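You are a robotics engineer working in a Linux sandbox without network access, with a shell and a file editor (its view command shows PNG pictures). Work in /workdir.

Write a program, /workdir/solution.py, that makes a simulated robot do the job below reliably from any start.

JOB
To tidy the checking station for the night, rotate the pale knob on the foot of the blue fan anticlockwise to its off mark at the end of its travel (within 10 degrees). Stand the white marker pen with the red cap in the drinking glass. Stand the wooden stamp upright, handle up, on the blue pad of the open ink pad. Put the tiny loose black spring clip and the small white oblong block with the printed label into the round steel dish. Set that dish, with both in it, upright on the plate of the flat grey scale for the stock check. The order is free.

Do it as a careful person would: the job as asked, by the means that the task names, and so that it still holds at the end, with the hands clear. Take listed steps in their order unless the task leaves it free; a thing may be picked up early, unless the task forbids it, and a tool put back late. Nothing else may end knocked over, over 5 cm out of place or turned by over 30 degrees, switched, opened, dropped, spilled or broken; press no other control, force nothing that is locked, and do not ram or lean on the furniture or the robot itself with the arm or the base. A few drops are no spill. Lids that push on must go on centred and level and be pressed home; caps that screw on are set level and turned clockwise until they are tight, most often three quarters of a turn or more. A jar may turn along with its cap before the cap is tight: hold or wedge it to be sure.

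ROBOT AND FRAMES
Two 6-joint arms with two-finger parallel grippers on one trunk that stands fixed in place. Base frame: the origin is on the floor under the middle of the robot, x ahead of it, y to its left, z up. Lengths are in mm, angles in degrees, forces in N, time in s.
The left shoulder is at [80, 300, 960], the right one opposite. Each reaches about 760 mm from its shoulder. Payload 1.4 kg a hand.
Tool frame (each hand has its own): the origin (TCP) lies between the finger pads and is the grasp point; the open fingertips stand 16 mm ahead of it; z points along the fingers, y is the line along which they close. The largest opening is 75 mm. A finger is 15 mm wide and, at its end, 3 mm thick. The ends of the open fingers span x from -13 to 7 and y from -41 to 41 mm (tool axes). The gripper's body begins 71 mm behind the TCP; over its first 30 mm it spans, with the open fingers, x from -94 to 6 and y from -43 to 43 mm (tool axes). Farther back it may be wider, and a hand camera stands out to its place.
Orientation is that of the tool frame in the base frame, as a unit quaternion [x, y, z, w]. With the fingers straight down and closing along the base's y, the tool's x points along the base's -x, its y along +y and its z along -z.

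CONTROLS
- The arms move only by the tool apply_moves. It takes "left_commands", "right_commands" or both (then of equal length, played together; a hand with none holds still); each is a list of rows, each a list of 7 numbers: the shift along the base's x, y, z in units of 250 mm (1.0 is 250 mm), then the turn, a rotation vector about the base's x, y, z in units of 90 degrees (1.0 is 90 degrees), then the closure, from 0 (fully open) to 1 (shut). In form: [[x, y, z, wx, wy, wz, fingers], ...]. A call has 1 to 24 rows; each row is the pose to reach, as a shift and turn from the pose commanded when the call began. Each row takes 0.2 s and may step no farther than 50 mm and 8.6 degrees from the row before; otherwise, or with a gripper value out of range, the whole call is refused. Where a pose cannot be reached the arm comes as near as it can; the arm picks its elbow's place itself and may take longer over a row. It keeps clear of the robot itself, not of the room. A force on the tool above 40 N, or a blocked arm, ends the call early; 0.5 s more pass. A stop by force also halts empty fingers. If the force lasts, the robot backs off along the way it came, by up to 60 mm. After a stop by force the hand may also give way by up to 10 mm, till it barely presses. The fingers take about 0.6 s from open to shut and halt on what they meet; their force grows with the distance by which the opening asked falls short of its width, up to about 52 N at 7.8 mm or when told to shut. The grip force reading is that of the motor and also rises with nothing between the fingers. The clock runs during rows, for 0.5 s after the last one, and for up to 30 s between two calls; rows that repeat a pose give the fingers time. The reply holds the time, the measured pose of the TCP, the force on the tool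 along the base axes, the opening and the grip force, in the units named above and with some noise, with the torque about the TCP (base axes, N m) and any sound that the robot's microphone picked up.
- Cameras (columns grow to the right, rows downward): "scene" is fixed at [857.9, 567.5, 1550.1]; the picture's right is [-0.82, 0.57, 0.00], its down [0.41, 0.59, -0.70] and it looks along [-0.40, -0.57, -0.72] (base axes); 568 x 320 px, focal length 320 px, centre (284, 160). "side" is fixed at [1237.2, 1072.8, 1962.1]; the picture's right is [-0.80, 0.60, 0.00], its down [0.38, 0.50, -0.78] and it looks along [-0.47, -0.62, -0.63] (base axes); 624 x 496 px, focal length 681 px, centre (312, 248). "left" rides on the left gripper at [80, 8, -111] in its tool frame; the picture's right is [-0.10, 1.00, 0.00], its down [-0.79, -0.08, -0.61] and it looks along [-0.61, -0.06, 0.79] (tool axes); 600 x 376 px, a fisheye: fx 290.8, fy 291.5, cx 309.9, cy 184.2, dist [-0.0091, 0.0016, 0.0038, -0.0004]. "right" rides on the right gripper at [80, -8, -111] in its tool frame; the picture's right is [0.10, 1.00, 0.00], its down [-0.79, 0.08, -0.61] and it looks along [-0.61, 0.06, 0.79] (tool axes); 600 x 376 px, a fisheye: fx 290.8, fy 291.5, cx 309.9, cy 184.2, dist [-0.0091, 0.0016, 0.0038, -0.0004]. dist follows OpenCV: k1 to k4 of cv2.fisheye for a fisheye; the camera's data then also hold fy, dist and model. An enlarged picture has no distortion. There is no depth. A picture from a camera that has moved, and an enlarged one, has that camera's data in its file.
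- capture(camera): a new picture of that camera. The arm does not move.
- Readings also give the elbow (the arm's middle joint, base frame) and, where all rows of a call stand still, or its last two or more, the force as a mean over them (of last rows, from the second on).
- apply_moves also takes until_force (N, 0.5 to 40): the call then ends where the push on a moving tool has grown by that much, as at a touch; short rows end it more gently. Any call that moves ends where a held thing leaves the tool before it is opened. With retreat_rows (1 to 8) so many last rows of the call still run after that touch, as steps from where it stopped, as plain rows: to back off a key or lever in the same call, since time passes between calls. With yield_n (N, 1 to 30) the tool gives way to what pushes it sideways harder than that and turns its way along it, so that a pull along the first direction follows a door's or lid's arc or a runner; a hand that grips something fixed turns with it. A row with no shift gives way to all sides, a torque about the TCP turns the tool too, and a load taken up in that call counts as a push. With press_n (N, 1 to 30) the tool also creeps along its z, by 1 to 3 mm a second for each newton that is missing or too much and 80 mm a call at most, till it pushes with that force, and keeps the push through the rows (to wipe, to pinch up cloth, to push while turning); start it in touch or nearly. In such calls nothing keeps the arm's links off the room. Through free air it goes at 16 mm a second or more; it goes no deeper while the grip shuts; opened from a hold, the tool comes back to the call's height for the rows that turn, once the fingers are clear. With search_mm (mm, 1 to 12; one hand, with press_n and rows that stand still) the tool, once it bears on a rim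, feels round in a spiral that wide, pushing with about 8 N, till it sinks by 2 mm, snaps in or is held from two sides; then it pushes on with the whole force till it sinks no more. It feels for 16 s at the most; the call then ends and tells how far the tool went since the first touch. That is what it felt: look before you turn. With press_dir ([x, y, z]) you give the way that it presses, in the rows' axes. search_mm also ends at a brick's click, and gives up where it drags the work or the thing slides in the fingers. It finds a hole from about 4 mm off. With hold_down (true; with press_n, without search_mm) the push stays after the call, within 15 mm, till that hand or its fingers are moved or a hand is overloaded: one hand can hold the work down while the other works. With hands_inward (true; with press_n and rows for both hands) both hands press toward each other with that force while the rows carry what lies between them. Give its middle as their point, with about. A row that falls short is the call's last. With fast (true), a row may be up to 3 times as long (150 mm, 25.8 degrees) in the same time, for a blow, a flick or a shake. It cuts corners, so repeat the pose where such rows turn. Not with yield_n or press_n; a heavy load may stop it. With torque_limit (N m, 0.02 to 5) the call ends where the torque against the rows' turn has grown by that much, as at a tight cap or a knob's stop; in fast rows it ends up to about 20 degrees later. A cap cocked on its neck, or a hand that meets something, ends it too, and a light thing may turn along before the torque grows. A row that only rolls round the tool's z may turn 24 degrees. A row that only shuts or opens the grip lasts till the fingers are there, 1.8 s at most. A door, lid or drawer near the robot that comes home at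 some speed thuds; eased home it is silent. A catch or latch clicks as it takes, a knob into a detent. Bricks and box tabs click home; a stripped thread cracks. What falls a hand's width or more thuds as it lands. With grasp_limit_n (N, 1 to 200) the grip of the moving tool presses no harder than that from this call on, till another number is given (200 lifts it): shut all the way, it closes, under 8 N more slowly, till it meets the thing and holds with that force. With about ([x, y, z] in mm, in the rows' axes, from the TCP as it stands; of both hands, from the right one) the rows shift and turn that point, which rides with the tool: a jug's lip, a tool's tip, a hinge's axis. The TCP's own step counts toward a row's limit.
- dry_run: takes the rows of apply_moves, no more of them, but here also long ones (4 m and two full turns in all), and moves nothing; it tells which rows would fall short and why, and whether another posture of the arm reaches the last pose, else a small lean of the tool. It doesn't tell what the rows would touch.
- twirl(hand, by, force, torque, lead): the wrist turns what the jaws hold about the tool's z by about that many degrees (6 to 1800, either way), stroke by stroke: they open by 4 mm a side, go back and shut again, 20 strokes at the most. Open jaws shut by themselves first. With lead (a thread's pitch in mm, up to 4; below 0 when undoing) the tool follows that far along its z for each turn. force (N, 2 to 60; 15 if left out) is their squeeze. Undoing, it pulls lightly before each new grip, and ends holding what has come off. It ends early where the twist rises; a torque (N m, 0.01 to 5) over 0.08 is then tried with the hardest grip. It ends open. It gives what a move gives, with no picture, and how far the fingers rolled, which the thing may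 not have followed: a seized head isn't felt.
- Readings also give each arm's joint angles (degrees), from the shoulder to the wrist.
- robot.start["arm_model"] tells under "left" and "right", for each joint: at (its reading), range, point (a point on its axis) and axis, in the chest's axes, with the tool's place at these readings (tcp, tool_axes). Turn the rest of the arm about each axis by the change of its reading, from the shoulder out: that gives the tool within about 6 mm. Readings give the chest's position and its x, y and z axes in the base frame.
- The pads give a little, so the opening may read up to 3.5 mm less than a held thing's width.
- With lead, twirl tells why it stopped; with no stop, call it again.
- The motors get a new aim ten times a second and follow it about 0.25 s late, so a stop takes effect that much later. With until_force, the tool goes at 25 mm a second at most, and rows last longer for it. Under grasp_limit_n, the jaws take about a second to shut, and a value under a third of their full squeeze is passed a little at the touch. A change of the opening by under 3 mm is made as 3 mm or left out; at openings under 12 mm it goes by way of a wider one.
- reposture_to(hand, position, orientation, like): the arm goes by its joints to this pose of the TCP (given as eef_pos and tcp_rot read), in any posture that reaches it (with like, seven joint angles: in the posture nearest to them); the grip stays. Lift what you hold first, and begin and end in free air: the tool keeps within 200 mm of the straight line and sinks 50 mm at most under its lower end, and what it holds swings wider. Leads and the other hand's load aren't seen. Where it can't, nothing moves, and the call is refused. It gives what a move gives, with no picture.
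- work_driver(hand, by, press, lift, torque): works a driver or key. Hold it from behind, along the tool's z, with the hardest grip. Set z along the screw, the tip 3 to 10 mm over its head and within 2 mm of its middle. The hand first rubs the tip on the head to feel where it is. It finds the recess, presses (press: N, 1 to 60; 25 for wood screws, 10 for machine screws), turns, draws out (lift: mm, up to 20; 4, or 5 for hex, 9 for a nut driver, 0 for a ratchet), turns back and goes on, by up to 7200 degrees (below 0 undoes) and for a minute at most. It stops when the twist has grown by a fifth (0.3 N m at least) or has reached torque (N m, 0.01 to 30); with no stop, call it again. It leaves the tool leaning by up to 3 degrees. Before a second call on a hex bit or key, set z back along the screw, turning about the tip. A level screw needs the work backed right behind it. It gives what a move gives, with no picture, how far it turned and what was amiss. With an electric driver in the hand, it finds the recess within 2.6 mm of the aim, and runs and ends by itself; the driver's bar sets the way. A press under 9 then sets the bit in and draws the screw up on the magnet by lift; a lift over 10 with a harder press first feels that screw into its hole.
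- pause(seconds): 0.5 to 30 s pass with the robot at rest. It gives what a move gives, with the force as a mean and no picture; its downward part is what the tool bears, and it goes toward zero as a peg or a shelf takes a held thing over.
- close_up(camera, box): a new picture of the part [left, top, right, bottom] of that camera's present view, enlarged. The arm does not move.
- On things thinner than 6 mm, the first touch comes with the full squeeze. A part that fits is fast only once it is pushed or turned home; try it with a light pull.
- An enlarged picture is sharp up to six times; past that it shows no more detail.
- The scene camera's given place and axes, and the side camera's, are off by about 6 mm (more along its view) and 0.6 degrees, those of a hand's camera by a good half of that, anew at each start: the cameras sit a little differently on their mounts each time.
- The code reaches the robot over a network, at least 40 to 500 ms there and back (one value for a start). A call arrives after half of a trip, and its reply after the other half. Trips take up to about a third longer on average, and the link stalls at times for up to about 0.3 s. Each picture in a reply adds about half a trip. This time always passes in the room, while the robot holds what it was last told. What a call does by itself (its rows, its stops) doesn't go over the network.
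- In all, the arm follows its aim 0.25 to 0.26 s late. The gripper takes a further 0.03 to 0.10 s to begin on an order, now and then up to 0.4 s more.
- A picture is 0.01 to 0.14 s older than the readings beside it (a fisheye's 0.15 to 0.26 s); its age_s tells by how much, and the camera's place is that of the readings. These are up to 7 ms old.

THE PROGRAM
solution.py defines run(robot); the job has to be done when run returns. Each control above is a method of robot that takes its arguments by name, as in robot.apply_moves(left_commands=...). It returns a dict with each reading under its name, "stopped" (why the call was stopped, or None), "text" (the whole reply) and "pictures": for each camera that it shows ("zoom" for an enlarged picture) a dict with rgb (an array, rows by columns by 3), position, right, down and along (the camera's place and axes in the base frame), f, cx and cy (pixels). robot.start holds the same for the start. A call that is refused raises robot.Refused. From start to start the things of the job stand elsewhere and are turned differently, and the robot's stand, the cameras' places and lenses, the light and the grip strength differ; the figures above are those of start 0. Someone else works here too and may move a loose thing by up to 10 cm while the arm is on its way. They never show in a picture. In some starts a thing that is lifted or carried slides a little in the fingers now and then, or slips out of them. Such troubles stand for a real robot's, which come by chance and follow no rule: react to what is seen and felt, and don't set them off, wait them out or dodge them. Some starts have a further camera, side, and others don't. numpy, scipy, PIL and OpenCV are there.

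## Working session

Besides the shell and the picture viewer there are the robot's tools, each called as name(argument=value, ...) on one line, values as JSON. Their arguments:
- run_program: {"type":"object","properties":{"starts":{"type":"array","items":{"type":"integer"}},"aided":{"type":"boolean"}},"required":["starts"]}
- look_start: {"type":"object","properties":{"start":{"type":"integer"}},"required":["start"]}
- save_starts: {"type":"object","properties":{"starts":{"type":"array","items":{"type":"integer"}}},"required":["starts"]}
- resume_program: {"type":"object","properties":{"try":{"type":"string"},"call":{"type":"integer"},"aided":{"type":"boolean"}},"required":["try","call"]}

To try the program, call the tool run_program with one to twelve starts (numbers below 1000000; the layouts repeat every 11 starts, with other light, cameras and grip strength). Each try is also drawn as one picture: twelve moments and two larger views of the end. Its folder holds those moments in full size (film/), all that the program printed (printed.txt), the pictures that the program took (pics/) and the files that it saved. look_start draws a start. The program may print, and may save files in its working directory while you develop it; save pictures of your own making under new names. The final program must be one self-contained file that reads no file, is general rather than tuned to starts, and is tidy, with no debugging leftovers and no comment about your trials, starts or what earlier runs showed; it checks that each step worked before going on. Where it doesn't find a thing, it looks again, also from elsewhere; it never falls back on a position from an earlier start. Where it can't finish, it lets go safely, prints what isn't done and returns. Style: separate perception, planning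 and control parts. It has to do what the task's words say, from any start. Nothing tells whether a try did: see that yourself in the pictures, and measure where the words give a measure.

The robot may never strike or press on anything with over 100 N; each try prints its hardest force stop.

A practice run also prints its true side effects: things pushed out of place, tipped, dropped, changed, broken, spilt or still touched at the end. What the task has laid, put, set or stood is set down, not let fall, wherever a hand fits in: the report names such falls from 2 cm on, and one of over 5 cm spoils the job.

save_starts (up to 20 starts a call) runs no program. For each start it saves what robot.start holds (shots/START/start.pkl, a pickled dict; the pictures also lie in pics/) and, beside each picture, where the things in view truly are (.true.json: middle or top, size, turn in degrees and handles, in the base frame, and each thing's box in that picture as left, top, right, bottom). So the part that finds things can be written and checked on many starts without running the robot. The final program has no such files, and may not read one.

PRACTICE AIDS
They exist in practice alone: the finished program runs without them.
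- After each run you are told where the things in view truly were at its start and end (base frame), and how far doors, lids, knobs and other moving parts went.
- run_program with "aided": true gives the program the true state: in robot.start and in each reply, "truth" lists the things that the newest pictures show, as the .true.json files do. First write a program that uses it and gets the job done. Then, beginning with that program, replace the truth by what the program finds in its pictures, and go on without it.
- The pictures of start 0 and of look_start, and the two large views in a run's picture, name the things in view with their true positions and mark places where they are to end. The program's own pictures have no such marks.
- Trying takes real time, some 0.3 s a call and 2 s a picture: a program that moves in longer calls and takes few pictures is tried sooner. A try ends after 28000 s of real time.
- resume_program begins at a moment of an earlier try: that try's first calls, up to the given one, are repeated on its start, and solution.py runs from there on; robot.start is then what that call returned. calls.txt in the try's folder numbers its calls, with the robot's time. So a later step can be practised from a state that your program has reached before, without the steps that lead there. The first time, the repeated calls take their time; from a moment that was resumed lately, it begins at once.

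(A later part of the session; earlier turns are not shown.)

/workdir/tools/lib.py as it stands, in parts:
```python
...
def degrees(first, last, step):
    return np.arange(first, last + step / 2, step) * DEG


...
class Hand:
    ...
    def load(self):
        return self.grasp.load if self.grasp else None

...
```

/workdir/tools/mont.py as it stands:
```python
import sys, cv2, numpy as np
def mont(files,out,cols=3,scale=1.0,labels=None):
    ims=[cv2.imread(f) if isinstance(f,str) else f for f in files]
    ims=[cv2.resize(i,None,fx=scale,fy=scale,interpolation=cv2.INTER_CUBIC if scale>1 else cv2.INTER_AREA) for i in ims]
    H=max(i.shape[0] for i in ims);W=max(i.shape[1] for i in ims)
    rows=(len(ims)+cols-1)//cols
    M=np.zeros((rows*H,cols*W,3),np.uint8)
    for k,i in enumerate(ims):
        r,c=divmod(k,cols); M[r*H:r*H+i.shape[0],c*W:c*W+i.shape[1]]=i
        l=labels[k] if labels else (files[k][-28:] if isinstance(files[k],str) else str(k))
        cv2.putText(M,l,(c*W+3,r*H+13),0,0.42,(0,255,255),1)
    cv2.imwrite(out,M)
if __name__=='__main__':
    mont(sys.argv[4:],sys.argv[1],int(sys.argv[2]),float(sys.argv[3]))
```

run_program(starts=[101,102,103,104,109,115,116,117,118,119], aided=true)

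```text
start 101: the program ran to its end; ended at 689 s after 367 calls; force stops 0; side effects: none; picture: runs/018_start101/film.png
truly, at the start (base frame, mm): desk fan speed dial middle [743.0, -177.0, 807.0], turned to 80.0 degrees (shut 0.0, open 120.0); marker pen middle [441.0, 243.0, 769.0], turned 105.0 degrees; tumbler middle [703.0, 211.0, 806.0], turned -75.0 degrees; rubber stamp middle [590.0, 257.0, 799.0], turned -87.0 degrees; ink pad top [476.0, 97.0, 774.0], turned -118.0 degrees; spare clip middle [652.0, -50.0, 767.0], turned -90.0 degrees; steel parts dish middle [430.0, -318.0, 781.0], turned -11.0 degrees; LED driver middle [563.0, -317.0, 771.0], turned 84.0 degrees; check scale pan top [503.0, -100.0, 778.0], turned -90.0 degrees; check scale tare button middle [399.0, -155.0, 779.0], slid to -0.0 (shut 0.0, open 2.0); check scale middle [485.0, -100.0, 769.0], turned -90.0 degrees; ink pad middle [508.0, 80.0, 768.0], turned -118.0 degrees; spring clip middle [683.0, 423.0, 783.0], turned to -0.0 degrees (shut 0.0, open 145.0); downlight housing middle [665.0, 500.0, 780.0], turned -77.0 degrees; housing's polybag middle [682.0, 488.0, 775.0]; spring clip middle [647.0, 577.0, 783.0], turned to -0.0 degrees (shut 0.0, open 145.0)
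truly, at the end (base frame, mm): desk fan speed dial middle [743.0, -177.0, 807.0], turned to 0.7 degrees (shut 0.0, open 120.0); marker pen middle [709.0, 209.0, 840.0], turned -15.0 degrees; tumbler middle [703.0, 211.0, 806.0], turned -75.0 degrees; rubber stamp middle [480.0, 95.0, 813.0], turned -118.0 degrees; ink pad top [476.0, 97.0, 774.0], turned -118.0 degrees; spare clip middle [492.0, -86.0, 799.0], turned -99.0 degrees; steel parts dish middle [501.0, -103.0, 799.0], turned 12.0 degrees; LED driver middle [477.0, -103.0, 810.0], turned 122.0 degrees; check scale pan top [503.0, -100.0, 778.0], turned -90.0 degrees; check scale tare button middle [399.0, -155.0, 779.0], slid to -0.0 (shut 0.0, open 2.0)
truly, parts that move: desk fan speed dial turns from 0 (shut) to 120 (open) degrees: 80 at the start, 0 to 80 on the way, 0.7 at the end; check scale tare button slides from 0 (shut) to 2 (open) mm: -0 at the start, -0 to -0 on the way, -0 at the end; spring clip turns from 0 (shut) to 145 (open) degrees: -0 at the start, -0 to -0 on the way, -0 at the end; spring clip turns from 0 (shut) to 145 (open) degrees: -0 at the start, -0 to -0 on the way, -0 at the end; desk fan vanes turns from 0 (shut) to 180 (open) degrees: 25483.9 at the start, 25483.9 to 346057 on the way, 346057 at the end; clear key slides from 0 (shut) to 7 (open) mm: -0 at the start, -0 to -0 on the way, -0 at the end; count key slides from 0 (shut) to 7 (open) mm: -0 at the start, -0 to -0 on the way, -0 at the end; spring clip turns from 0 (shut) to 145 (open) degrees: -0 at the start, -0 to -0 on the way, -0 at the end
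171s clip: the clip is no longer where it was
solution.py:2213: RuntimeWarning: invalid value encountered in arccos
  return f"{hand.side[0]} {pose[:3, 3].round()} p{np.degrees(np.arccos(-pose[2, 2])):.0f} j5 {np.degrees(j[4]) - 90:.0f} j6 {np.degrees(j[5]):.0f} r{np.degrees(room):.0f}"

start 102: the program ran to its end; ended at 655 s after 378 calls; force stops 0; side effects: none; picture: runs/018_start102/film.png
truly, at the start (base frame, mm): desk fan speed dial middle [693.0, -127.0, 807.0], turned to 80.0 degrees (shut 0.0, open 120.0); marker pen middle [326.0, 126.0, 769.0], turned -87.0 degrees; tumbler middle [596.0, 286.0, 806.0], turned -65.0 degrees; rubber stamp middle [473.0, 303.0, 799.0], turned -21.0 degrees; ink pad top [424.0, 136.0, 774.0], turned -72.0 degrees; spare clip middle [602.0, 0.0, 767.0], turned -90.0 degrees; steel parts dish middle [423.0, -282.0, 781.0], turned -89.0 degrees; LED driver middle [550.0, -230.0, 771.0], turned -90.0 degrees; check scale pan top [453.0, -50.0, 778.0], turned -90.0 degrees; ink pad middle [459.0, 147.0, 768.0], turned -72.0 degrees; check scale tare button middle [349.0, -105.0, 779.0], slid to -0.0 (shut 0.0, open 2.0); check scale middle [435.0, -50.0, 769.0], turned -90.0 degrees; spring clip middle [633.0, 473.0, 783.0], turned to -0.0 degrees (shut 0.0, open 145.0); downlight housing middle [615.0, 550.0, 780.0], turned -77.0 degrees; housing's polybag middle [632.0, 538.0, 775.0]; desk fan middle [733.0, -184.0, 959.0], turned -145.0 degrees
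truly, at the end (base frame, mm): desk fan speed dial middle [693.0, -127.0, 807.0], turned to 0.7 degrees (shut 0.0, open 120.0); marker pen middle [529.0, 266.0, 837.0], turned -43.0 degrees; tumbler middle [513.0, 280.0, 806.0], turned -68.0 degrees; rubber stamp middle [422.0, 136.0, 813.0], turned -72.0 degrees; ink pad top [424.0, 136.0, 774.0], turned -72.0 degrees; spare clip middle [488.0, -56.0, 799.0], turned -92.0 degrees; steel parts dish middle [449.0, -52.0, 799.0], turned -60.0 degrees; LED driver middle [434.0, -66.0, 803.0], turned 122.0 degrees; check scale pan top [453.0, -50.0, 778.0], turned -90.0 degrees; check scale tare button middle [349.0, -105.0, 779.0], slid to -0.0 (shut 0.0, open 2.0); ink pad middle [459.0, 147.0, 768.0], turned -72.0 degrees
truly, parts that move: desk fan speed dial turns from 0 (shut) to 120 (open) degrees: 80 at the start, 0 to 80 on the way, 0.7 at the end; check scale tare button slides from 0 (shut) to 2 (open) mm: -0 at the start, -0 to -0 on the way, -0 at the end; spring clip turns from 0 (shut) to 145 (open) degrees: -0 at the start, -0 to -0 on the way, -0 at the end; desk fan vanes turns from 0 (shut) to 180 (open) degrees: 25837.8 at the start, 25837.8 to 328667 on the way, 328667 at the end; clear key slides from 0 (shut) to 7 (open) mm: -0 at the start, -0 to -0 on the way, -0 at the end; count key slides from 0 (shut) to 7 (open) mm: -0 at the start, -0 to -0 on the way, -0 at the end; spring clip turns from 0 (shut) to 145 (open) degrees: -0 at the start, -0 to -0 on the way, -0 at the end; spring clip turns from 0 (shut) to 145 (open) degrees: -0 at the start, -0 to -0 on the way, -0 at the end

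start 103: the program ran to its end; ended at 686 s after 380 calls; force stops 0; side effects: none; picture: runs/018_start103/film.png
truly, at the start (base frame, mm): desk fan speed dial middle [743.0, -127.0, 807.0], turned to 80.0 degrees (shut 0.0, open 120.0); marker pen middle [380.0, 170.0, 769.0], turned -90.0 degrees; tumbler middle [690.0, 154.0, 806.0], turned -74.0 degrees; rubber stamp middle [622.0, 328.0, 799.0], turned -152.0 degrees; ink pad top [521.0, 163.0, 774.0], turned -20.0 degrees; spare clip middle [652.0, 0.0, 767.0], turned -90.0 degrees; steel parts dish middle [475.0, -278.0, 781.0], turned -99.0 degrees; LED driver middle [600.0, -230.0, 771.0], turned -90.0 degrees; check scale pan top [503.0, -50.0, 778.0], turned -90.0 degrees; ink pad middle [533.0, 197.0, 768.0], turned -20.0 degrees; check scale tare button middle [399.0, -105.0, 779.0], slid to -0.0 (shut 0.0, open 2.0); check scale middle [485.0, -50.0, 769.0], turned -90.0 degrees; spring clip middle [683.0, 473.0, 783.0], turned to -0.0 degrees (shut 0.0, open 145.0); downlight housing middle [665.0, 550.0, 780.0], turned -77.0 degrees; housing's polybag middle [682.0, 538.0, 775.0]; desk fan middle [783.0, -184.0, 959.0], turned -145.0 degrees
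truly, at the end (base frame, mm): desk fan speed dial middle [743.0, -127.0, 807.0], turned to 0.5 degrees (shut 0.0, open 120.0); marker pen middle [698.0, 153.0, 840.0], turned 72.0 degrees; tumbler middle [690.0, 154.0, 806.0], turned -74.0 degrees; crate stand middle [152.0, 1915.0, 305.0], turned -90.0 degrees; rubber stamp middle [522.0, 164.0, 813.0], turned 158.0 degrees; ink pad top [521.0, 163.0, 774.0], turned -20.0 degrees; spare clip middle [523.0, -91.0, 799.0], turned -75.0 degrees; steel parts dish middle [502.0, -51.0, 799.0], turned -79.0 degrees; LED driver middle [506.0, -30.0, 803.0], turned -80.0 degrees; check scale pan top [503.0, -50.0, 778.0], turned -90.0 degrees; check scale tare button middle [399.0, -105.0, 779.0], slid to -0.0 (shut 0.0, open 2.0)
truly, parts that move: desk fan speed dial turns from 0 (shut) to 120 (open) degrees: 80 at the start, 0 to 80 on the way, 0.5 at the end; check scale tare button slides from 0 (shut) to 2 (open) mm: -0 at the start, -0 to -0 on the way, -0 at the end; spring clip turns from 0 (shut) to 145 (open) degrees: -0 at the start, -0 to -0 on the way, -0 at the end; desk fan vanes turns from 0 (shut) to 180 (open) degrees: 26318.1 at the start, 26318.1 to 347821 on the way, 347821 at the end; clear key slides from 0 (shut) to 7 (open) mm: -0 at the start, -0 to -0 on the way, -0 at the end; spring clip turns from 0 (shut) to 145 (open) degrees: -0 at the start, -0 to -0 on the way, -0 at the end; spring clip turns from 0 (shut) to 145 (open) degrees: -0 at the start, -0 to -0 on the way, -0 at the end; count key slides from 0 (shut) to 7 (open) mm: -0 at the start, -0 to -0 on the way, -0 at the end
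398s stamp: the fingers do not get round the stamp
497s pen: the pen is no longer where it was

start 104: the program ran to its end; ended at 826 s after 430 calls; force stops 0; side effects: none; picture: runs/018_start104/film.png
truly, at the start (base frame, mm): desk fan speed dial middle [743.0, -127.0, 807.0], turned to 80.0 degrees (shut 0.0, open 120.0); marker pen middle [426.0, 263.0, 769.0], turned -143.0 degrees; tumbler middle [672.0, 127.0, 806.0], turned 114.0 degrees; rubber stamp middle [439.0, 363.0, 799.0], turned -65.0 degrees; ink pad top [443.0, 116.0, 774.0], turned -76.0 degrees; spare clip middle [652.0, 0.0, 767.0], turned -90.0 degrees; steel parts dish middle [470.0, -282.0, 781.0], turned 75.0 degrees; LED driver middle [600.0, -230.0, 771.0], turned -90.0 degrees; check scale pan top [503.0, -50.0, 778.0], turned -90.0 degrees; check scale tare button middle [399.0, -105.0, 779.0], slid to -0.0 (shut 0.0, open 2.0); ink pad middle [478.0, 125.0, 768.0], turned -76.0 degrees; check scale middle [485.0, -50.0, 769.0], turned -90.0 degrees; spring clip middle [683.0, 473.0, 783.0], turned to -0.0 degrees (shut 0.0, open 145.0); downlight housing middle [665.0, 550.0, 780.0], turned -77.0 degrees; housing's polybag middle [682.0, 538.0, 775.0]; desk fan middle [783.0, -184.0, 959.0], turned -145.0 degrees
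truly, at the end (base frame, mm): desk fan speed dial middle [743.0, -127.0, 807.0], turned to 0.7 degrees (shut 0.0, open 120.0); marker pen middle [682.0, 127.0, 840.0], turned 71.0 degrees; tumbler middle [672.0, 127.0, 806.0], turned 114.0 degrees; crate stand middle [152.0, 1915.0, 305.0], turned -90.0 degrees; rubber stamp middle [439.0, 117.0, 813.0], turned -79.0 degrees; ink pad top [443.0, 116.0, 774.0], turned -76.0 degrees; spare clip middle [544.0, -60.0, 799.0], turned -97.0 degrees; steel parts dish middle [501.0, -53.0, 799.0], turned 92.0 degrees; LED driver middle [489.0, -39.0, 803.0], turned -103.0 degrees; check scale pan top [503.0, -50.0, 778.0], turned -90.0 degrees; check scale tare button middle [399.0, -105.0, 779.0], slid to -0.0 (shut 0.0, open 2.0); ink pad middle [478.0, 125.0, 768.0], turned -76.0 degrees
truly, parts that move: desk fan speed dial turns from 0 (shut) to 120 (open) degrees: 80 at the start, -0 to 80 on the way, 0.7 at the end; check scale tare button slides from 0 (shut) to 2 (open) mm: -0 at the start, -0 to -0 on the way, -0 at the end; spring clip turns from 0 (shut) to 145 (open) degrees: -0 at the start, -0 to -0 on the way, -0 at the end; desk fan vanes turns from 0 (shut) to 180 (open) degrees: 26090.6 at the start, 26090.6 to 395248 on the way, 395248 at the end; clear key slides from 0 (shut) to 7 (open) mm: -0 at the start, -0 to -0 on the way, -0 at the end; spring clip turns from 0 (shut) to 145 (open) degrees: -0 at the start, -0 to -0 on the way, -0 at the end; spring clip turns from 0 (shut) to 145 (open) degrees: -0 at the start, -0 to -0 on the way, -0 at the end; count key slides from 0 (shut) to 7 (open) mm: -0 at the start, -0 to -0 on the way, -0 at the end
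261s dish: the dish is no longer where it was
472s block: the fingers do not get round the block
solution.py:2213: RuntimeWarning: invalid value encountered in arccos
  return f"{hand.side[0]} {pose[:3, 3].round()} p{np.degrees(np.arccos(-pose[2, 2])):.0f} j5 {np.degrees(j[4]) - 90:.0f} j6 {np.degrees(j[5]):.0f} r{np.degrees(room):.0f}"

start 109: the program ran to its end; ended at 1015 s after 443 calls; force stops 0; side effects: none; picture: runs/018_start109/film.png
truly, at the start (base frame, mm): desk fan speed dial middle [693.0, -77.0, 807.0], turned to 80.0 degrees (shut 0.0, open 120.0); marker pen middle [329.0, 178.0, 769.0], turned -106.0 degrees; tumbler middle [647.0, 281.0, 806.0], turned 79.0 degrees; rubber stamp middle [553.0, 313.0, 799.0], turned -29.0 degrees; ink pad top [493.0, 160.0, 774.0], turned 82.0 degrees; spare clip middle [602.0, 50.0, 767.0], turned -90.0 degrees; steel parts dish middle [381.0, -210.0, 781.0], turned 50.0 degrees; LED driver middle [550.0, -180.0, 771.0], turned -90.0 degrees; check scale pan top [453.0, 0.0, 778.0], turned -90.0 degrees; ink pad middle [457.0, 165.0, 768.0], turned 82.0 degrees; check scale tare button middle [349.0, -55.0, 779.0], slid to -0.0 (shut 0.0, open 2.0); check scale middle [435.0, 0.0, 769.0], turned -90.0 degrees; spring clip middle [633.0, 523.0, 783.0], turned to -0.0 degrees (shut 0.0, open 145.0); desk fan middle [733.0, -134.0, 959.0], turned -145.0 degrees; count key middle [676.0, 55.0, 818.0], slid to -0.0 (shut 0.0, open 7.0); downlight housing middle [615.0, 600.0, 780.0], turned -77.0 degrees
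truly, at the end (base frame, mm): desk fan speed dial middle [693.0, -77.0, 807.0], turned to 0.7 degrees (shut 0.0, open 120.0); marker pen middle [636.0, 280.0, 832.0], turned -176.0 degrees; tumbler middle [648.0, 281.0, 806.0], turned 79.0 degrees; crate stand middle [102.0, 1965.0, 305.0], turned -90.0 degrees; rubber stamp middle [488.0, 164.0, 813.0], turned -98.0 degrees; ink pad top [493.0, 160.0, 774.0], turned 82.0 degrees; spare clip middle [494.0, -8.0, 799.0], turned -93.0 degrees; steel parts dish middle [454.0, -3.0, 799.0], turned 76.0 degrees; LED driver middle [444.0, 14.0, 803.0], turned -99.0 degrees; check scale pan top [453.0, 0.0, 778.0], turned -90.0 degrees; ink pad middle [457.0, 165.0, 768.0], turned 82.0 degrees; check scale tare button middle [349.0, -55.0, 779.0], slid to -0.0 (shut 0.0, open 2.0)
truly, parts that move: desk fan speed dial turns from 0 (shut) to 120 (open) degrees: 80 at the start, -0 to 80 on the way, 0.7 at the end; check scale tare button slides from 0 (shut) to 2 (open) mm: -0 at the start, -0 to -0 on the way, -0 at the end; spring clip turns from 0 (shut) to 145 (open) degrees: -0 at the start, -0 to -0 on the way, -0 at the end; count key slides from 0 (shut) to 7 (open) mm: -0 at the start, -0 to -0 on the way, -0 at the end; desk fan vanes turns from 0 (shut) to 180 (open) degrees: 26671.9 at the start, 26671.9 to 632080 on the way, 632080 at the end; clear key slides from 0 (shut) to 7 (open) mm: -0 at the start, -0 to -0 on the way, -0 at the end; spring clip turns from 0 (shut) to 145 (open) degrees: -0 at the start, -0 to -0 on the way, -0 at the end; spring clip turns from 0 (shut) to 145 (open) degrees: -0 at the start, -0 to -0 on the way, -0 at the end

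start 115: the program ran to its end; ended at 936 s after 414 calls; force stops 0; side effects: none; picture: runs/018_start115/film.png
truly, at the start (base frame, mm): desk fan speed dial middle [743.0, -127.0, 807.0], turned to 80.0 degrees (shut 0.0, open 120.0); marker pen middle [426.0, 263.0, 769.0], turned -143.0 degrees; tumbler middle [672.0, 127.0, 806.0], turned 114.0 degrees; rubber stamp middle [439.0, 363.0, 799.0], turned -65.0 degrees; ink pad top [443.0, 116.0, 774.0], turned -76.0 degrees; spare clip middle [652.0, 0.0, 767.0], turned -90.0 degrees; steel parts dish middle [470.0, -282.0, 781.0], turned 75.0 degrees; LED driver middle [600.0, -230.0, 771.0], turned -90.0 degrees; check scale pan top [503.0, -50.0, 778.0], turned -90.0 degrees; ink pad middle [478.0, 125.0, 768.0], turned -76.0 degrees; check scale tare button middle [399.0, -105.0, 779.0], slid to -0.0 (shut 0.0, open 2.0); check scale middle [485.0, -50.0, 769.0], turned -90.0 degrees; spring clip middle [683.0, 473.0, 783.0], turned to -0.0 degrees (shut 0.0, open 145.0); downlight housing middle [665.0, 550.0, 780.0], turned -77.0 degrees; housing's polybag middle [682.0, 538.0, 775.0]; desk fan middle [783.0, -184.0, 959.0], turned -145.0 degrees
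truly, at the end (base frame, mm): desk fan speed dial middle [743.0, -127.0, 807.0], turned to 0.6 degrees (shut 0.0, open 120.0); marker pen middle [678.0, 125.0, 840.0], turned 87.0 degrees; tumbler middle [672.0, 127.0, 806.0], turned 114.0 degrees; rubber stamp middle [441.0, 117.0, 813.0], turned -76.0 degrees; ink pad top [443.0, 116.0, 774.0], turned -76.0 degrees; spare clip middle [640.0, -56.0, 767.0], turned -84.0 degrees; steel parts dish middle [502.0, -53.0, 799.0], turned 101.0 degrees; LED driver middle [501.0, -74.0, 803.0], turned 137.0 degrees; check scale pan top [503.0, -50.0, 778.0], turned -90.0 degrees; check scale tare button middle [399.0, -105.0, 779.0], slid to -0.0 (shut 0.0, open 2.0); ink pad middle [478.0, 125.0, 768.0], turned -76.0 degrees
truly, parts that move: desk fan speed dial turns from 0 (shut) to 120 (open) degrees: 80 at the start, 0 to 80 on the way, 0.6 at the end; check scale tare button slides from 0 (shut) to 2 (open) mm: -0 at the start, -0 to -0 on the way, -0 at the end; spring clip turns from 0 (shut) to 145 (open) degrees: -0 at the start, -0 to -0 on the way, -0 at the end; desk fan vanes turns from 0 (shut) to 180 (open) degrees: 26419.2 at the start, 26419.2 to 448322 on the way, 448322 at the end; clear key slides from 0 (shut) to 7 (open) mm: -0 at the start, -0 to -0 on the way, -0 at the end; spring clip turns from 0 (shut) to 145 (open) degrees: -0 at the start, -0 to -0 on the way, -0 at the end; spring clip turns from 0 (shut) to 145 (open) degrees: -0 at the start, -0 to -0 on the way, -0 at the end; count key slides from 0 (shut) to 7 (open) mm: -0 at the start, -0 to -0 on the way, -0 at the end
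384s clip: the clip is no longer where it was
444s clip: the clip is no longer where it was
474s clip: the clip is no longer where it was
504s clip: the clip is no longer where it was
872s clip: there is no way to bring the clip to the dish
879s clip: there is no way to bring the clip to the dish
886s clip: there is no way to bring the clip to the dish
893s clip: there is no way to bring the clip to the dish
Not done: put the clip in the dish (there is no way to bring the clip to the dish).

start 116: the program ran to its end; ended at 721 s after 393 calls; force stops 0; side effects: none; picture: runs/018_start116/film.png
truly, at the start (base frame, mm): desk fan speed dial middle [693.0, -277.0, 807.0], turned to 80.0 degrees (shut 0.0, open 120.0); marker pen middle [330.0, 20.0, 769.0], turned -90.0 degrees; tumbler middle [620.0, 123.0, 806.0], turned 99.0 degrees; rubber stamp middle [328.0, 184.0, 799.0], turned -111.0 degrees; ink pad top [431.0, 54.0, 774.0], turned -89.0 degrees; spare clip middle [602.0, -150.0, 767.0], turned -90.0 degrees; steel parts dish middle [376.0, -414.0, 781.0], turned -113.0 degrees; LED driver middle [527.0, -369.0, 771.0], turned -94.0 degrees; check scale pan top [453.0, -200.0, 778.0], turned -90.0 degrees; check scale tare button middle [349.0, -255.0, 779.0], slid to -0.0 (shut 0.0, open 2.0); check scale middle [435.0, -200.0, 769.0], turned -90.0 degrees; spring clip middle [633.0, 323.0, 783.0], turned to -0.0 degrees (shut 0.0, open 145.0); downlight housing middle [615.0, 400.0, 780.0], turned -77.0 degrees; housing's polybag middle [632.0, 388.0, 775.0]; ink pad middle [467.0, 55.0, 768.0], turned -89.0 degrees; spring clip middle [597.0, 477.0, 783.0], turned to -0.0 degrees (shut 0.0, open 145.0)
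truly, at the end (base frame, mm): desk fan speed dial middle [693.0, -277.0, 807.0], turned to 0.7 degrees (shut 0.0, open 120.0); marker pen middle [630.0, 117.0, 832.0], turned -38.0 degrees; tumbler middle [620.0, 123.0, 806.0], turned 100.0 degrees; rubber stamp middle [429.0, 54.0, 813.0], turned -90.0 degrees; ink pad top [431.0, 54.0, 774.0], turned -89.0 degrees; spare clip middle [433.0, -167.0, 799.0], turned 8.0 degrees; steel parts dish middle [451.0, -200.0, 799.0], turned -85.0 degrees; LED driver middle [467.0, -213.0, 803.0], turned 81.0 degrees; check scale pan top [453.0, -200.0, 778.0], turned -90.0 degrees; check scale tare button middle [349.0, -255.0, 779.0], slid to -0.0 (shut 0.0, open 2.0); check scale middle [435.0, -200.0, 769.0], turned -90.0 degrees; spring clip middle [597.0, 477.0, 783.0], turned to -0.0 degrees (shut 0.0, open 145.0); downlight housing middle [615.0, 400.0, 780.0], turned -77.0 degrees
truly, parts that move: desk fan speed dial turns from 0 (shut) to 120 (open) degrees: 80 at the start, -0 to 80 on the way, 0.7 at the end; check scale tare button slides from 0 (shut) to 2 (open) mm: -0 at the start, -0 to -0 on the way, -0 at the end; spring clip turns from 0 (shut) to 145 (open) degrees: -0 at the start, -0 to -0 on the way, -0 at the end; spring clip turns from 0 (shut) to 145 (open) degrees: -0 at the start, -0 to -0 on the way, -0 at the end; clear key slides from 0 (shut) to 7 (open) mm: -0 at the start, -0 to -0 on the way, -0 at the end; count key slides from 0 (shut) to 7 (open) mm: -0 at the start, -0 to -0 on the way, -0 at the end; desk fan vanes turns from 0 (shut) to 180 (open) degrees: 25559.7 at the start, 25559.7 to 360320 on the way, 360320 at the end; spring clip turns from 0 (shut) to 145 (open) degrees: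 -0 at the start, -0 to -0 on the way, -0 at the end
246s dish: the dish is no longer where it was

start 117: the program ran to its end; ended at 626 s after 336 calls; force stops 0; side effects: none; picture: runs/018_start117/film.png
truly, at the start (base frame, mm): desk fan speed dial middle [693.0, -77.0, 807.0], turned to 80.0 degrees (shut 0.0, open 120.0); marker pen middle [331.0, 203.0, 769.0], turned 90.0 degrees; tumbler middle [657.0, 307.0, 806.0], turned 109.0 degrees; rubber stamp middle [430.0, 383.0, 799.0], turned 63.0 degrees; ink pad top [482.0, 243.0, 774.0], turned 135.0 degrees; spare clip middle [602.0, 50.0, 767.0], turned -90.0 degrees; steel parts dish middle [426.0, -201.0, 781.0], turned -163.0 degrees; LED driver middle [550.0, -180.0, 771.0], turned -90.0 degrees; check scale pan top [453.0, 0.0, 778.0], turned -90.0 degrees; ink pad middle [456.0, 217.0, 768.0], turned 135.0 degrees; check scale tare button middle [349.0, -55.0, 779.0], slid to -0.0 (shut 0.0, open 2.0); check scale middle [435.0, 0.0, 769.0], turned -90.0 degrees; spring clip middle [633.0, 523.0, 783.0], turned to -0.0 degrees (shut 0.0, open 145.0); desk fan middle [733.0, -134.0, 959.0], turned -145.0 degrees; count key middle [676.0, 55.0, 818.0], slid to -0.0 (shut 0.0, open 7.0); downlight housing middle [615.0, 600.0, 780.0], turned -77.0 degrees
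truly, at the end (base frame, mm): desk fan speed dial middle [693.0, -77.0, 807.0], turned to 0.3 degrees (shut 0.0, open 120.0); marker pen middle [645.0, 305.0, 831.0], turned 177.0 degrees; tumbler middle [658.0, 307.0, 806.0], turned 109.0 degrees; crate stand middle [102.0, 1965.0, 305.0], turned -90.0 degrees; rubber stamp middle [481.0, 245.0, 813.0], turned -44.0 degrees; ink pad top [482.0, 243.0, 774.0], turned 135.0 degrees; spare clip middle [436.0, 33.0, 799.0], turned 6.0 degrees; steel parts dish middle [454.0, 0.0, 799.0], turned -147.0 degrees; LED driver middle [470.0, -15.0, 803.0], turned 139.0 degrees; check scale pan top [453.0, 0.0, 778.0], turned -90.0 degrees; ink pad middle [456.0, 217.0, 768.0], turned 135.0 degrees
truly, parts that move: desk fan speed dial turns from 0 (shut) to 120 (open) degrees: 80 at the start, -0 to 80 on the way, 0.3 at the end; check scale tare button slides from 0 (shut) to 2 (open) mm: -0 at the start, -0 to -0 on the way, -0 at the end; spring clip turns from 0 (shut) to 145 (open) degrees: -0 at the start, -0 to -0 on the way, -0 at the end; count key slides from 0 (shut) to 7 (open) mm: -0 at the start, -0 to -0 on the way, -0 at the end; desk fan vanes turns from 0 (shut) to 180 (open) degrees: 25736.7 at the start, 25736.7 to 334464 on the way, 334464 at the end; clear key slides from 0 (shut) to 7 (open) mm: -0 at the start, -0 to -0 on the way, -0 at the end; spring clip turns from 0 (shut) to 145 (open) degrees: -0 at the start, -0 to -0 on the way, -0 at the end; spring clip turns from 0 (shut) to 145 (open) degrees: -0 at the start, -0 to -0 on the way, -0 at the end

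start 118: the program ran to its end; ended at 714 s after 373 calls; force stops 0; side effects: none; picture: runs/018_start118/film.png
truly, at the start (base frame, mm): desk fan speed dial middle [693.0, -127.0, 807.0], turned to 80.0 degrees (shut 0.0, open 120.0); marker pen middle [344.0, 185.0, 769.0], turned -89.0 degrees; tumbler middle [649.0, 173.0, 806.0], turned 131.0 degrees; rubber stamp middle [404.0, 238.0, 799.0], turned -71.0 degrees; ink pad top [512.0, 267.0, 774.0], turned -172.0 degrees; spare clip middle [602.0, 0.0, 767.0], turned -90.0 degrees; steel parts dish middle [416.0, -281.0, 781.0], turned -178.0 degrees; LED driver middle [550.0, -230.0, 771.0], turned -90.0 degrees; check scale pan top [453.0, -50.0, 778.0], turned -90.0 degrees; ink pad middle [517.0, 231.0, 768.0], turned -172.0 degrees; check scale tare button middle [349.0, -105.0, 779.0], slid to -0.0 (shut 0.0, open 2.0); check scale middle [435.0, -50.0, 769.0], turned -90.0 degrees; spring clip middle [633.0, 473.0, 783.0], turned to -0.0 degrees (shut 0.0, open 145.0); downlight housing middle [615.0, 550.0, 780.0], turned -77.0 degrees; housing's polybag middle [632.0, 538.0, 775.0]; desk fan middle [733.0, -184.0, 959.0], turned -145.0 degrees
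truly, at the end (base frame, mm): desk fan speed dial middle [693.0, -127.0, 807.0], turned to 0.7 degrees (shut 0.0, open 120.0); marker pen middle [659.0, 181.0, 832.0], turned 58.0 degrees; tumbler middle [649.0, 173.0, 806.0], turned 132.0 degrees; rubber stamp middle [510.0, 264.0, 813.0], turned 6.0 degrees; ink pad top [512.0, 267.0, 774.0], turned -173.0 degrees; spare clip middle [482.0, -72.0, 799.0], turned -114.0 degrees; steel parts dish middle [447.0, -49.0, 799.0], turned -154.0 degrees; LED driver middle [428.0, -49.0, 803.0], turned -59.0 degrees; check scale pan top [453.0, -50.0, 778.0], turned -90.0 degrees; check scale tare button middle [349.0, -105.0, 779.0], slid to -0.0 (shut 0.0, open 2.0); ink pad middle [517.0, 231.0, 768.0], turned -173.0 degrees; downlight housing middle [615.0, 550.0, 780.0], turned -77.0 degrees
truly, parts that move: desk fan speed dial turns from 0 (shut) to 120 (open) degrees: 80 at the start, -0 to 80 on the way, 0.7 at the end; check scale tare button slides from 0 (shut) to 2 (open) mm: -0 at the start, -0 to -0 on the way, -0 at the end; spring clip turns from 0 (shut) to 145 (open) degrees: -0 at the start, -0 to -0 on the way, -0 at the end; desk fan vanes turns from 0 (shut) to 180 (open) degrees: 26393.9 at the start, 26393.9 to 360775 on the way, 360775 at the end; clear key slides from 0 (shut) to 7 (open) mm: -0 at the start, -0 to -0 on the way, -0 at the end; count key slides from 0 (shut) to 7 (open) mm: -0 at the start, -0 to -0 on the way, -0 at the end; spring clip turns from 0 (shut) to 145 (open) degrees: -0 at the start, -0 to -0 on the way, -0 at the end; spring clip turns from 0 (shut) to 145 (open) degrees: -0 at the start, -0 to -0 on the way, -0 at the end
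solution.py:2213: RuntimeWarning: invalid value encountered in arccos
  return f"{hand.side[0]} {pose[:3, 3].round()} p{np.degrees(np.arccos(-pose[2, 2])):.0f} j5 {np.degrees(j[4]) - 90:.0f} j6 {np.degrees(j[5]):.0f} r{np.degrees(room):.0f}"

start 119: the program ran to its end; ended at 749 s after 384 calls; force stops 0; side effects: none; picture: runs/018_start119/film.png
truly, at the start (base frame, mm): desk fan speed dial middle [743.0, -127.0, 807.0], turned to 80.0 degrees (shut 0.0, open 120.0); marker pen middle [403.0, 222.0, 769.0], turned 176.0 degrees; tumbler middle [706.0, 227.0, 806.0], turned -94.0 degrees; rubber stamp middle [528.0, 265.0, 799.0], turned 54.0 degrees; ink pad top [464.0, 130.0, 774.0], turned -90.0 degrees; spare clip middle [652.0, 0.0, 767.0], turned -90.0 degrees; steel parts dish middle [463.0, -280.0, 781.0], turned -74.0 degrees; LED driver middle [600.0, -230.0, 771.0], turned -90.0 degrees; check scale pan top [503.0, -50.0, 778.0], turned -90.0 degrees; check scale tare button middle [399.0, -105.0, 779.0], slid to -0.0 (shut 0.0, open 2.0); ink pad middle [500.0, 130.0, 768.0], turned -90.0 degrees; check scale middle [485.0, -50.0, 769.0], turned -90.0 degrees; spring clip middle [683.0, 473.0, 783.0], turned to -0.0 degrees (shut 0.0, open 145.0); downlight housing middle [665.0, 550.0, 780.0], turned -77.0 degrees; housing's polybag middle [682.0, 538.0, 775.0]; desk fan middle [783.0, -184.0, 959.0], turned -145.0 degrees
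truly, at the end (base frame, mm): desk fan speed dial middle [743.0, -127.0, 807.0], turned to 0.7 degrees (shut 0.0, open 120.0); marker pen middle [715.0, 235.0, 832.0], turned -130.0 degrees; tumbler middle [706.0, 227.0, 806.0], turned -93.0 degrees; crate stand middle [152.0, 1915.0, 305.0], turned -90.0 degrees; rubber stamp middle [462.0, 131.0, 813.0], turned 90.0 degrees; ink pad top [464.0, 130.0, 774.0], turned -90.0 degrees; spare clip middle [526.0, -43.0, 799.0], turned -105.0 degrees; steel parts dish middle [500.0, -51.0, 799.0], turned -53.0 degrees; LED driver middle [480.0, -49.0, 803.0], turned -40.0 degrees; check scale pan top [503.0, -50.0, 778.0], turned -90.0 degrees; check scale tare button middle [399.0, -105.0, 779.0], slid to -0.0 (shut 0.0, open 2.0); ink pad middle [500.0, 130.0, 768.0], turned -90.0 degrees
truly, parts that move: desk fan speed dial turns from 0 (shut) to 120 (open) degrees: 80 at the start, 0 to 80 on the way, 0.7 at the end; check scale tare button slides from 0 (shut) to 2 (open) mm: -0 at the start, -0 to -0 on the way, -0 at the end; spring clip turns from 0 (shut) to 145 (open) degrees: -0 at the start, -0 to -0 on the way, -0 at the end; desk fan vanes turns from 0 (shut) to 180 (open) degrees: 26368.6 at the start, 26368.6 to 391619 on the way, 391619 at the end; clear key slides from 0 (shut) to 7 (open) mm: -0 at the start, -0 to -0 on the way, -0 at the end; spring clip turns from 0 (shut) to 145 (open) degrees: -0 at the start, -0 to -0 on the way, -0 at the end; spring clip turns from 0 (shut) to 145 (open) degrees: -0 at the start, -0 to -0 on the way, -0 at the end; count key slides from 0 (shut) to 7 (open) mm: -0 at the start, -0 to -0 on the way, -0 at the end
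```

```bash
cd /workdir && grep -E "clip|====|TROUBLE" runs/018_start115/log.txt | cut -c1-175 | sed -n 1,64p
```

```text
[32 59s] survey fan [ 786. -154.] 0.79; scale [487. -36.] 0.87; dish [ 479. -268.] 0.80; ink pad [439. 129.] 0.79; counter [723.  15.] 0.69; glass [667. 149.] 0.59; block [ 60
[32 59s] plan_transfer clip 3.0 of 5.6 l [646.  22. 777.] p45 j5 -4 j6 -3 r13 
[32 59s] plan_transfer clip right none 
[32 59s] plan_transfer clip 4.0 of 4.0 l [646.  22. 778.] p40 j5 -9 j6 -4 r4 
[32 59s] plan_transfer clip right none 
[129 262s] attempt ==== knob True cpu 11.5
[170 347s] attempt ==== dish True cpu 22.3
[170 347s] plan_transfer clip 3.9 of 3.9 l [646.  22. 778.] p40 j5 -9 j6 -4 r4 
[170 347s] plan_transfer clip right none 
[178 371s] match clip [653.5  20.9 767. ] yaw -31 tilt 0 q0.97 e1.4 v1 moved [ 0.6 -0.1  0. ] 0.9d true [652.   0. 767.] 
[178 371s] plan_transfer clip 4.0 of 4.0 l [647.  22. 778.] p40 j5 -9 j6 -5 r4 
[178 371s] plan_transfer clip right none 
[181 379s] aim clip [654.   20.3 767. ] yaw -32 tilt 0 q0.89 e1.4 v1 moved [ 0.5 -0.6  0. ] 1.5d true [652.   0. 767.]
[184 384s] aim clip [666.8  25.4 767. ] yaw -44 tilt 0 q0.10 e1.4 v1 moved [12.8  5.1  0. ] 11.3d true [640. -56. 767.]
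[184 384s]   TROUBLE in pick_up the clip is no longer where it was
[184 384s] attempt ==== clip False cpu 8.2
[185 389s] plan_transfer clip 3.8 of 3.8 l [647.  22. 778.] p45 j5 -11 j6 -6 r12 
[185 389s] plan_transfer clip right none 
[193 406s] match clip [671.6  22.6 767. ] yaw 147 tilt 0 q0.14 e1.4 v1 moved [17.6  2.3  0. ] 179.1d true [640. -56. 767.] 
[198 418s] match clip [677.   21.2 767. ] yaw 144 tilt 0 q0.22 e2.8 v2 moved [23.   0.9  0. ] 176.1d true [640. -56. 767.] 
[199 418s] search_near True clip [644.2 -37.3 767. ] yaw -24 tilt 0 q0.91 e2.7 v3 true [640. -56. 767.] 
[202 425s] match clip [644.  -37.5 767. ] yaw -23 tilt 0 q0.94 e1.4 v1 moved [-0.2 -0.2  0. ] 1.0d true [640. -56. 767.] 
[202 425s] plan_transfer clip left none 
[202 425s] plan_transfer clip 7.9 of 7.9 r [637. -39. 782.] p36 j5 6 j6 39 r6 
[208 444s] aim clip [646.1 -36.3 767. ] yaw -27 tilt 0 q0.27 e0.9 v1 moved [2.1 1.2 0. ] 3.9d true [640. -56. 767.]
[208 444s]   TROUBLE in pick_up the clip is no longer where it was
[208 444s] attempt ==== clip False cpu 12.0
[209 448s] plan_transfer clip left none 
[209 448s] plan_transfer clip 7.9 of 7.9 r [637. -39. 782.] p36 j5 6 j6 39 r6 
[216 461s] match clip [644.7 -36.1 767. ] yaw -24 tilt 0 q0.90 e1.5 v1 moved [0.8 1.4 0. ] 1.1d true [640. -56. 767.] 
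[216 461s] plan_transfer clip left none 
[216 461s] plan_transfer clip 8.1 of 8.1 r [637. -37. 782.] p36 j5 7 j6 40 r5 
[221 474s] aim clip [647.4 -36.7 767. ] yaw -24 tilt 0 q0.44 e0.9 v1 moved [ 2.7 -0.6  0. ] 0.3d true [640. -56. 767.]
[221 474s]   TROUBLE in pick_up the clip is no longer where it was
[221 474s] attempt ==== clip False cpu 8.0
[222 479s] plan_transfer clip left none 
[222 479s] plan_transfer clip 8.1 of 8.1 r [637. -37. 782.] p36 j5 7 j6 40 r5 
[229 492s] match clip [644.9 -36.1 767. ] yaw -24 tilt 0 q0.90 e1.5 v1 moved [ 0.2 -0.1  0. ] 0.1d true [640. -56. 767.] 
[229 492s] plan_transfer clip left none 
[229 492s] plan_transfer clip 8.1 of 8.1 r [638. -38. 782.] p36 j5 7 j6 40 r5 
[233 504s] aim clip [647.1 -36.  767. ] yaw -26 tilt 0 q0.32 e0.8 v1 moved [2.3 0.1 0. ] 1.4d true [640. -56. 767.]
[233 504s]   TROUBLE in pick_up the clip is no longer where it was
[233 504s] attempt ==== clip False cpu 8.3
[283 614s] attempt ==== block True cpu 19.6
[329 727s] attempt ==== stamp True cpu 38.1
[377 834s] attempt ==== pen True cpu 26.2
[385 857s] attempt ==== knob True cpu 5.0
[388 864s] attempt ==== dish True 
[388 864s] plan_transfer clip left none 
[388 864s] plan_transfer clip right none 
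[391 872s] match clip [645.7 -35.1 767. ] yaw -24 tilt 0 q0.95 e1.5 v1 moved [0.8 1.1 0. ] 0.0d true [640. -56. 767.] 
[391 872s]   TROUBLE in bring_home there is no way to bring the clip to the dish
[391 872s] attempt ==== clip False cpu 3.9
[391 872s] plan_transfer clip left none 
[391 872s] plan_transfer clip right none 
[394 879s] match clip [646.8 -35.8 767. ] yaw -24 tilt 0 q0.77 e1.5 v1 moved [ 1.1 -0.8  0. ] 0.7d true [640. -56. 767.] 
[394 879s]   TROUBLE in bring_home there is no way to bring the clip to the dish
[394 879s] attempt ==== clip False cpu 3.8
[394 879s] plan_transfer clip left none 
[394 879s] plan_transfer clip right none 
[397 886s] match clip [645.9 -35.2 767. ] yaw -24 tilt 0 q0.90 e1.5 v1 moved [-1.   0.7  0. ] 0.5d true [640. -56. 767.] 
[397 886s]   TROUBLE in bring_home there is no way to bring the clip to the dish
[397 886s] attempt ==== clip False cpu 3.8
[397 886s] plan_transfer clip left none 
```

```bash
cd /workdir && for s in 101 102 103 104 109 115 116 117 118 119; do echo -n "$s: "; grep -E "read_knob" runs/018_start$s/log.txt | sed -E 's/.*setting ([-0-9.]+) true ([-0-9.]+).*/\1(\2)/' | tr '\n' ' '; echo; done; grep -B14 "do not get round" runs/018_start103/log.txt | cut -c1-170;  grep -B14 "do not get round" runs/018_start104/log.txt | cut -c1-170
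```

```text
101: 76.2(80.0) 1.8(0.7) -1.1(0.7) 
102: 80.5(80.0) 23.2(20.3) 3.3(0.7) -0.1(0.7) 
103: 75.8(80.0) 1.4(0.5) 0.9(0.5) 
104: 75.9(80.0) 31.7(34.4) 2.0(0.7) 2.3(0.7) 
109: 76.4(80.0) 76.6(78.7) 24.1(21.7) 2.0(0.7) 1.5(0.7) 
115: 75.8(80.0) 33.6(35.0) 0.8(0.6) -0.3(0.6) 
116: 75.3(80.0) 23.6(23.3) 0.9(0.7) 1.4(0.7) 
117: 77.4(80.0) 2.5(0.3) 3.4(0.3) 
118: 79.1(80.0) 24.7(25.9) -0.4(0.7) 0.4(0.7) 
119: 76.0(80.0) 0.7(0.7) 3.2(0.7) 
[214 368s] plan_route 1 legs to l [603. 327. 898.] p20 j5 -2 j6 84 r18 
[217 376s] calib [ 0.2 -0.  -0.5] support 548 model [-0.  -0.   0.1]
[218 376s] match stamp [632.8 324.7 801.5] yaw 29 tilt 0 q0.76 e2.3 v2 moved [ 2.7 -0.2 -0. ] 2.7d true [622. 328. 799.] 
[218 376s] plan_transfer stamp 0.1 of 0.1 l [629. 322. 823.] p30 j5 14 j6 25 r15 
[218 376s] plan_transfer stamp right none 
[218 376s] plan_route 1 legs to l [612. 313. 880.] p30 j5 14 j6 26 r15 
[220 384s] calib [-0.5 -0.4  0. ] support 400 model [0.  0.1 0. ]
[221 384s] aim stamp [632.5 325.8 801.5] yaw 28 tilt 0 q0.83 e1.1 v1 moved [-0.3  1.1  0. ] 0.9d true [622. 328. 799.]
[222 388s] line [621.9 320.  845.8] miss [-1.6  0.1 -1.5] 
[224 390s] settle [ 0.8  0.1 -0.8] 
[225 390s] calib [-0.2 -0.7 -0.6] support 378 model [-0.   0.2  0.2]
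[226 390s] aim stamp [632.2 325.7 801.5] yaw 28 tilt 0 q0.70 e1.1 v1 moved [-0.3 -0.1  0. ] 0.4d true [622. 328. 799.]
[227 394s] line [628.1 323.5 823. ] miss [ 0.7 -0.4  2.4] 
[231 398s] settle [ 3.  -0.   4.5] 
[231 398s]   TROUBLE in pick_up the fingers do not get round the stamp
[237 436s] plan_route 1 legs to r [ 572. -196.  852.] p20 j5 10 j6 -62 r20 
[239 440s] calib [-0.   0.5 -0.1] support 446 model [ 0.1 -0.  -0. ]
[240 440s] match block [ 609.5 -212.1  771.5] yaw 92 tilt 0 q0.93 e1.3 v1 moved [ 1.5 -0.7  0. ] 0.1d true [ 600. -230.  771.] 
[240 440s] plan_transfer block left none 
[240 440s] plan_transfer block 2.0 of 2.3 r [ 609. -210.  783.] p13 j5 -10 j6 91 r7 
[240 440s] plan_route 3 legs to r [ 599. -222.  841.] p13 j5 -10 j6 90 r8 
[245 455s] calib [-0.4  0.3  0. ] support 328 model [ 0.4  0.  -0. ]
[246 455s] aim block [ 613.1 -210.7  771.5] yaw 92 tilt 0 q0.94 e1.3 v1 moved [3.6 1.3 0. ] 0.3d true [ 600. -230.  771.]
[247 459s] line [ 608.6 -213.5  805.9] miss [-1.3 -0.8 -0.7] 
[251 464s] settle [ 4.8 -0.6  9.8] 
[252 464s] calib [-0.6  0.2  0.5] support 328 model [ 0.6 -0.  -0.2]
[253 464s] aim block [ 614.1 -210.7  771.5] yaw 92 tilt 0 q0.95 e1.3 v1 moved [1.1 0.  0. ] 0.1d true [ 600. -230.  771.]
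[254 468s] line [ 613.5 -208.4  782.7] miss [ 1.4 -0.7  2.3] 
[258 472s] settle [5.4 0.4 4.3] 
[258 472s]   TROUBLE in pick_up the fingers do not get round the block
```

```bash
cd /workdir && cat > /tmp/s1.py <<'EOF'
import sys,pickle; import numpy as np; np.set_printoptions(precision=2,suppress=True,linewidth=200)
for path,lo,hi in (('runs/018_start104',247,258),('runs/018_start103',227,231)):
    for d in pickle.load(open(path+'/sends.pkl','rb')):
        if lo<=d['n']<=hi: print(d['n'],d['caller'][:6],'lead',np.degrees(d['aims'][-1]-d['before']),'moved',np.degrees(d['after']-d['before']),'left',np.degrees(d['aims'][-1]-d['after']))
EOF
python /tmp/s1.py; cat runs/018_start1*/log.txt | grep -E "\] settle" | sed -E 's/.*settle \[(.*)\].*/\1/' | python -c "
import sys,numpy as np
a=np.array([[float(x) for x in l.split()] for l in sys.stdin]); n=np.linalg.norm(a,axis=1); print(len(n),np.percentile(n,[25,50,75,90,95,99]).round(1))"; python tools/mont.py /tmp/m.png 5 1 runs/018_start115/fit_{202_match,208_aim,221_aim,233_aim,391_match}_clip_0.jpg
```

```text
247 follow lead [ 1.11  6.79 -4.22 -2.49  0.64  1.63] moved [ 0.84  5.28 -2.17 -3.12  0.4   1.06] left [ 0.27  1.51 -2.05  0.63  0.24  0.57]
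248 settle lead [ 0.34  2.26 -3.71  1.56  0.14  0.34] moved [ 0.14 -0.28  0.52 -0.44  0.01  0.24] left [ 0.2   2.54 -4.22  2.    0.13  0.1 ]
249 settle lead [-0.23  3.54 -6.4   3.37  0.07  0.06] moved [-0.23  3.17 -6.9   3.68  0.08  0.01] left [ 0.    0.37  0.5  -0.3  -0.01  0.05]
250 settle lead [-0.22 -3.05  5.23 -2.61 -0.01  0.03] moved [-0.19 -3.92  7.67 -3.74 -0.17 -0.02] left [-0.03  0.87 -2.44  1.13  0.16  0.05]
251 settle lead [ 0.22  2.62 -5.39  2.55  0.09  0.03] moved [ 0.15  1.31 -4.06  1.76  0.02  0.  ] left [ 0.07  1.31 -1.32  0.8   0.07  0.03]
254 follow lead [ 0.92  5.16 -1.83 -2.1   0.23  0.93] moved [ 0.62  3.21  0.58 -3.4   0.03  0.42] left [ 0.29  1.95 -2.41  1.3   0.19  0.51]
255 settle lead [ 0.39  3.15 -4.42  2.9   0.11  0.31] moved [ 0.09  1.72 -2.91  1.65  0.01  0.29] left [ 0.3   1.42 -1.51  1.25  0.1   0.02]
256 settle lead [ 0.18 -1.45  1.22  0.76  0.06  0.01] moved [-0.02 -1.95  3.83 -0.82  0.04  0.05] left [ 0.2   0.5  -2.61  1.59  0.01 -0.03]
257 settle lead [ 0.12  1.96 -5.55  2.37  0.   -0.02] moved [ 0.01  0.66 -2.83  0.87  0.05 -0.03] left [ 0.11  1.3  -2.72  1.5  -0.04  0.01]
258 settle lead [ 0.06  2.07 -1.7  -0.34 -0.03  0.01] moved [ 0.05  0.41 -0.16 -1.07  0.03  0.04] left [ 0.01  1.66 -1.53  0.73 -0.06 -0.04]
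227 follow lead [-0.64  3.47 -0.68 -3.03 -0.6  -1.06] moved [-0.44  2.45 -0.18 -2.72 -0.45 -0.88] left [-0.21  1.01 -0.5  -0.31 -0.15 -0.18]
228 settle lead [-0.12  1.24 -0.29 -0.23 -0.09 -0.11] moved [ 0.02  0.25 -0.12 -0.13  0.01  0.02] left [-0.15  0.99 -0.18 -0.09 -0.1  -0.13]
229 settle lead [-0.09  0.52  0.38  0.38 -0.05 -0.08] moved [-0.    0.01  0.49  0.11 -0.04  0.05] left [-0.08  0.52 -0.11  0.27 -0.02 -0.13]
230 settle lead [-0.05  0.24 -0.79  0.12  0.41 -0.08] moved [-0.04 -0.01 -0.22  0.09  0.03 -0.03] left [-0.01  0.25 -0.57  0.04  0.38 -0.05]
231 settle lead [-0.01  0.08 -0.69 -0.02  0.53 -0.03] moved [ 0.03  0.11 -1.26  0.46  0.09  0.06] left [-0.04 -0.03  0.57 -0.48  0.44 -0.09]
246 [0.8 1.  1.4 1.9 2.7 5.1]
```

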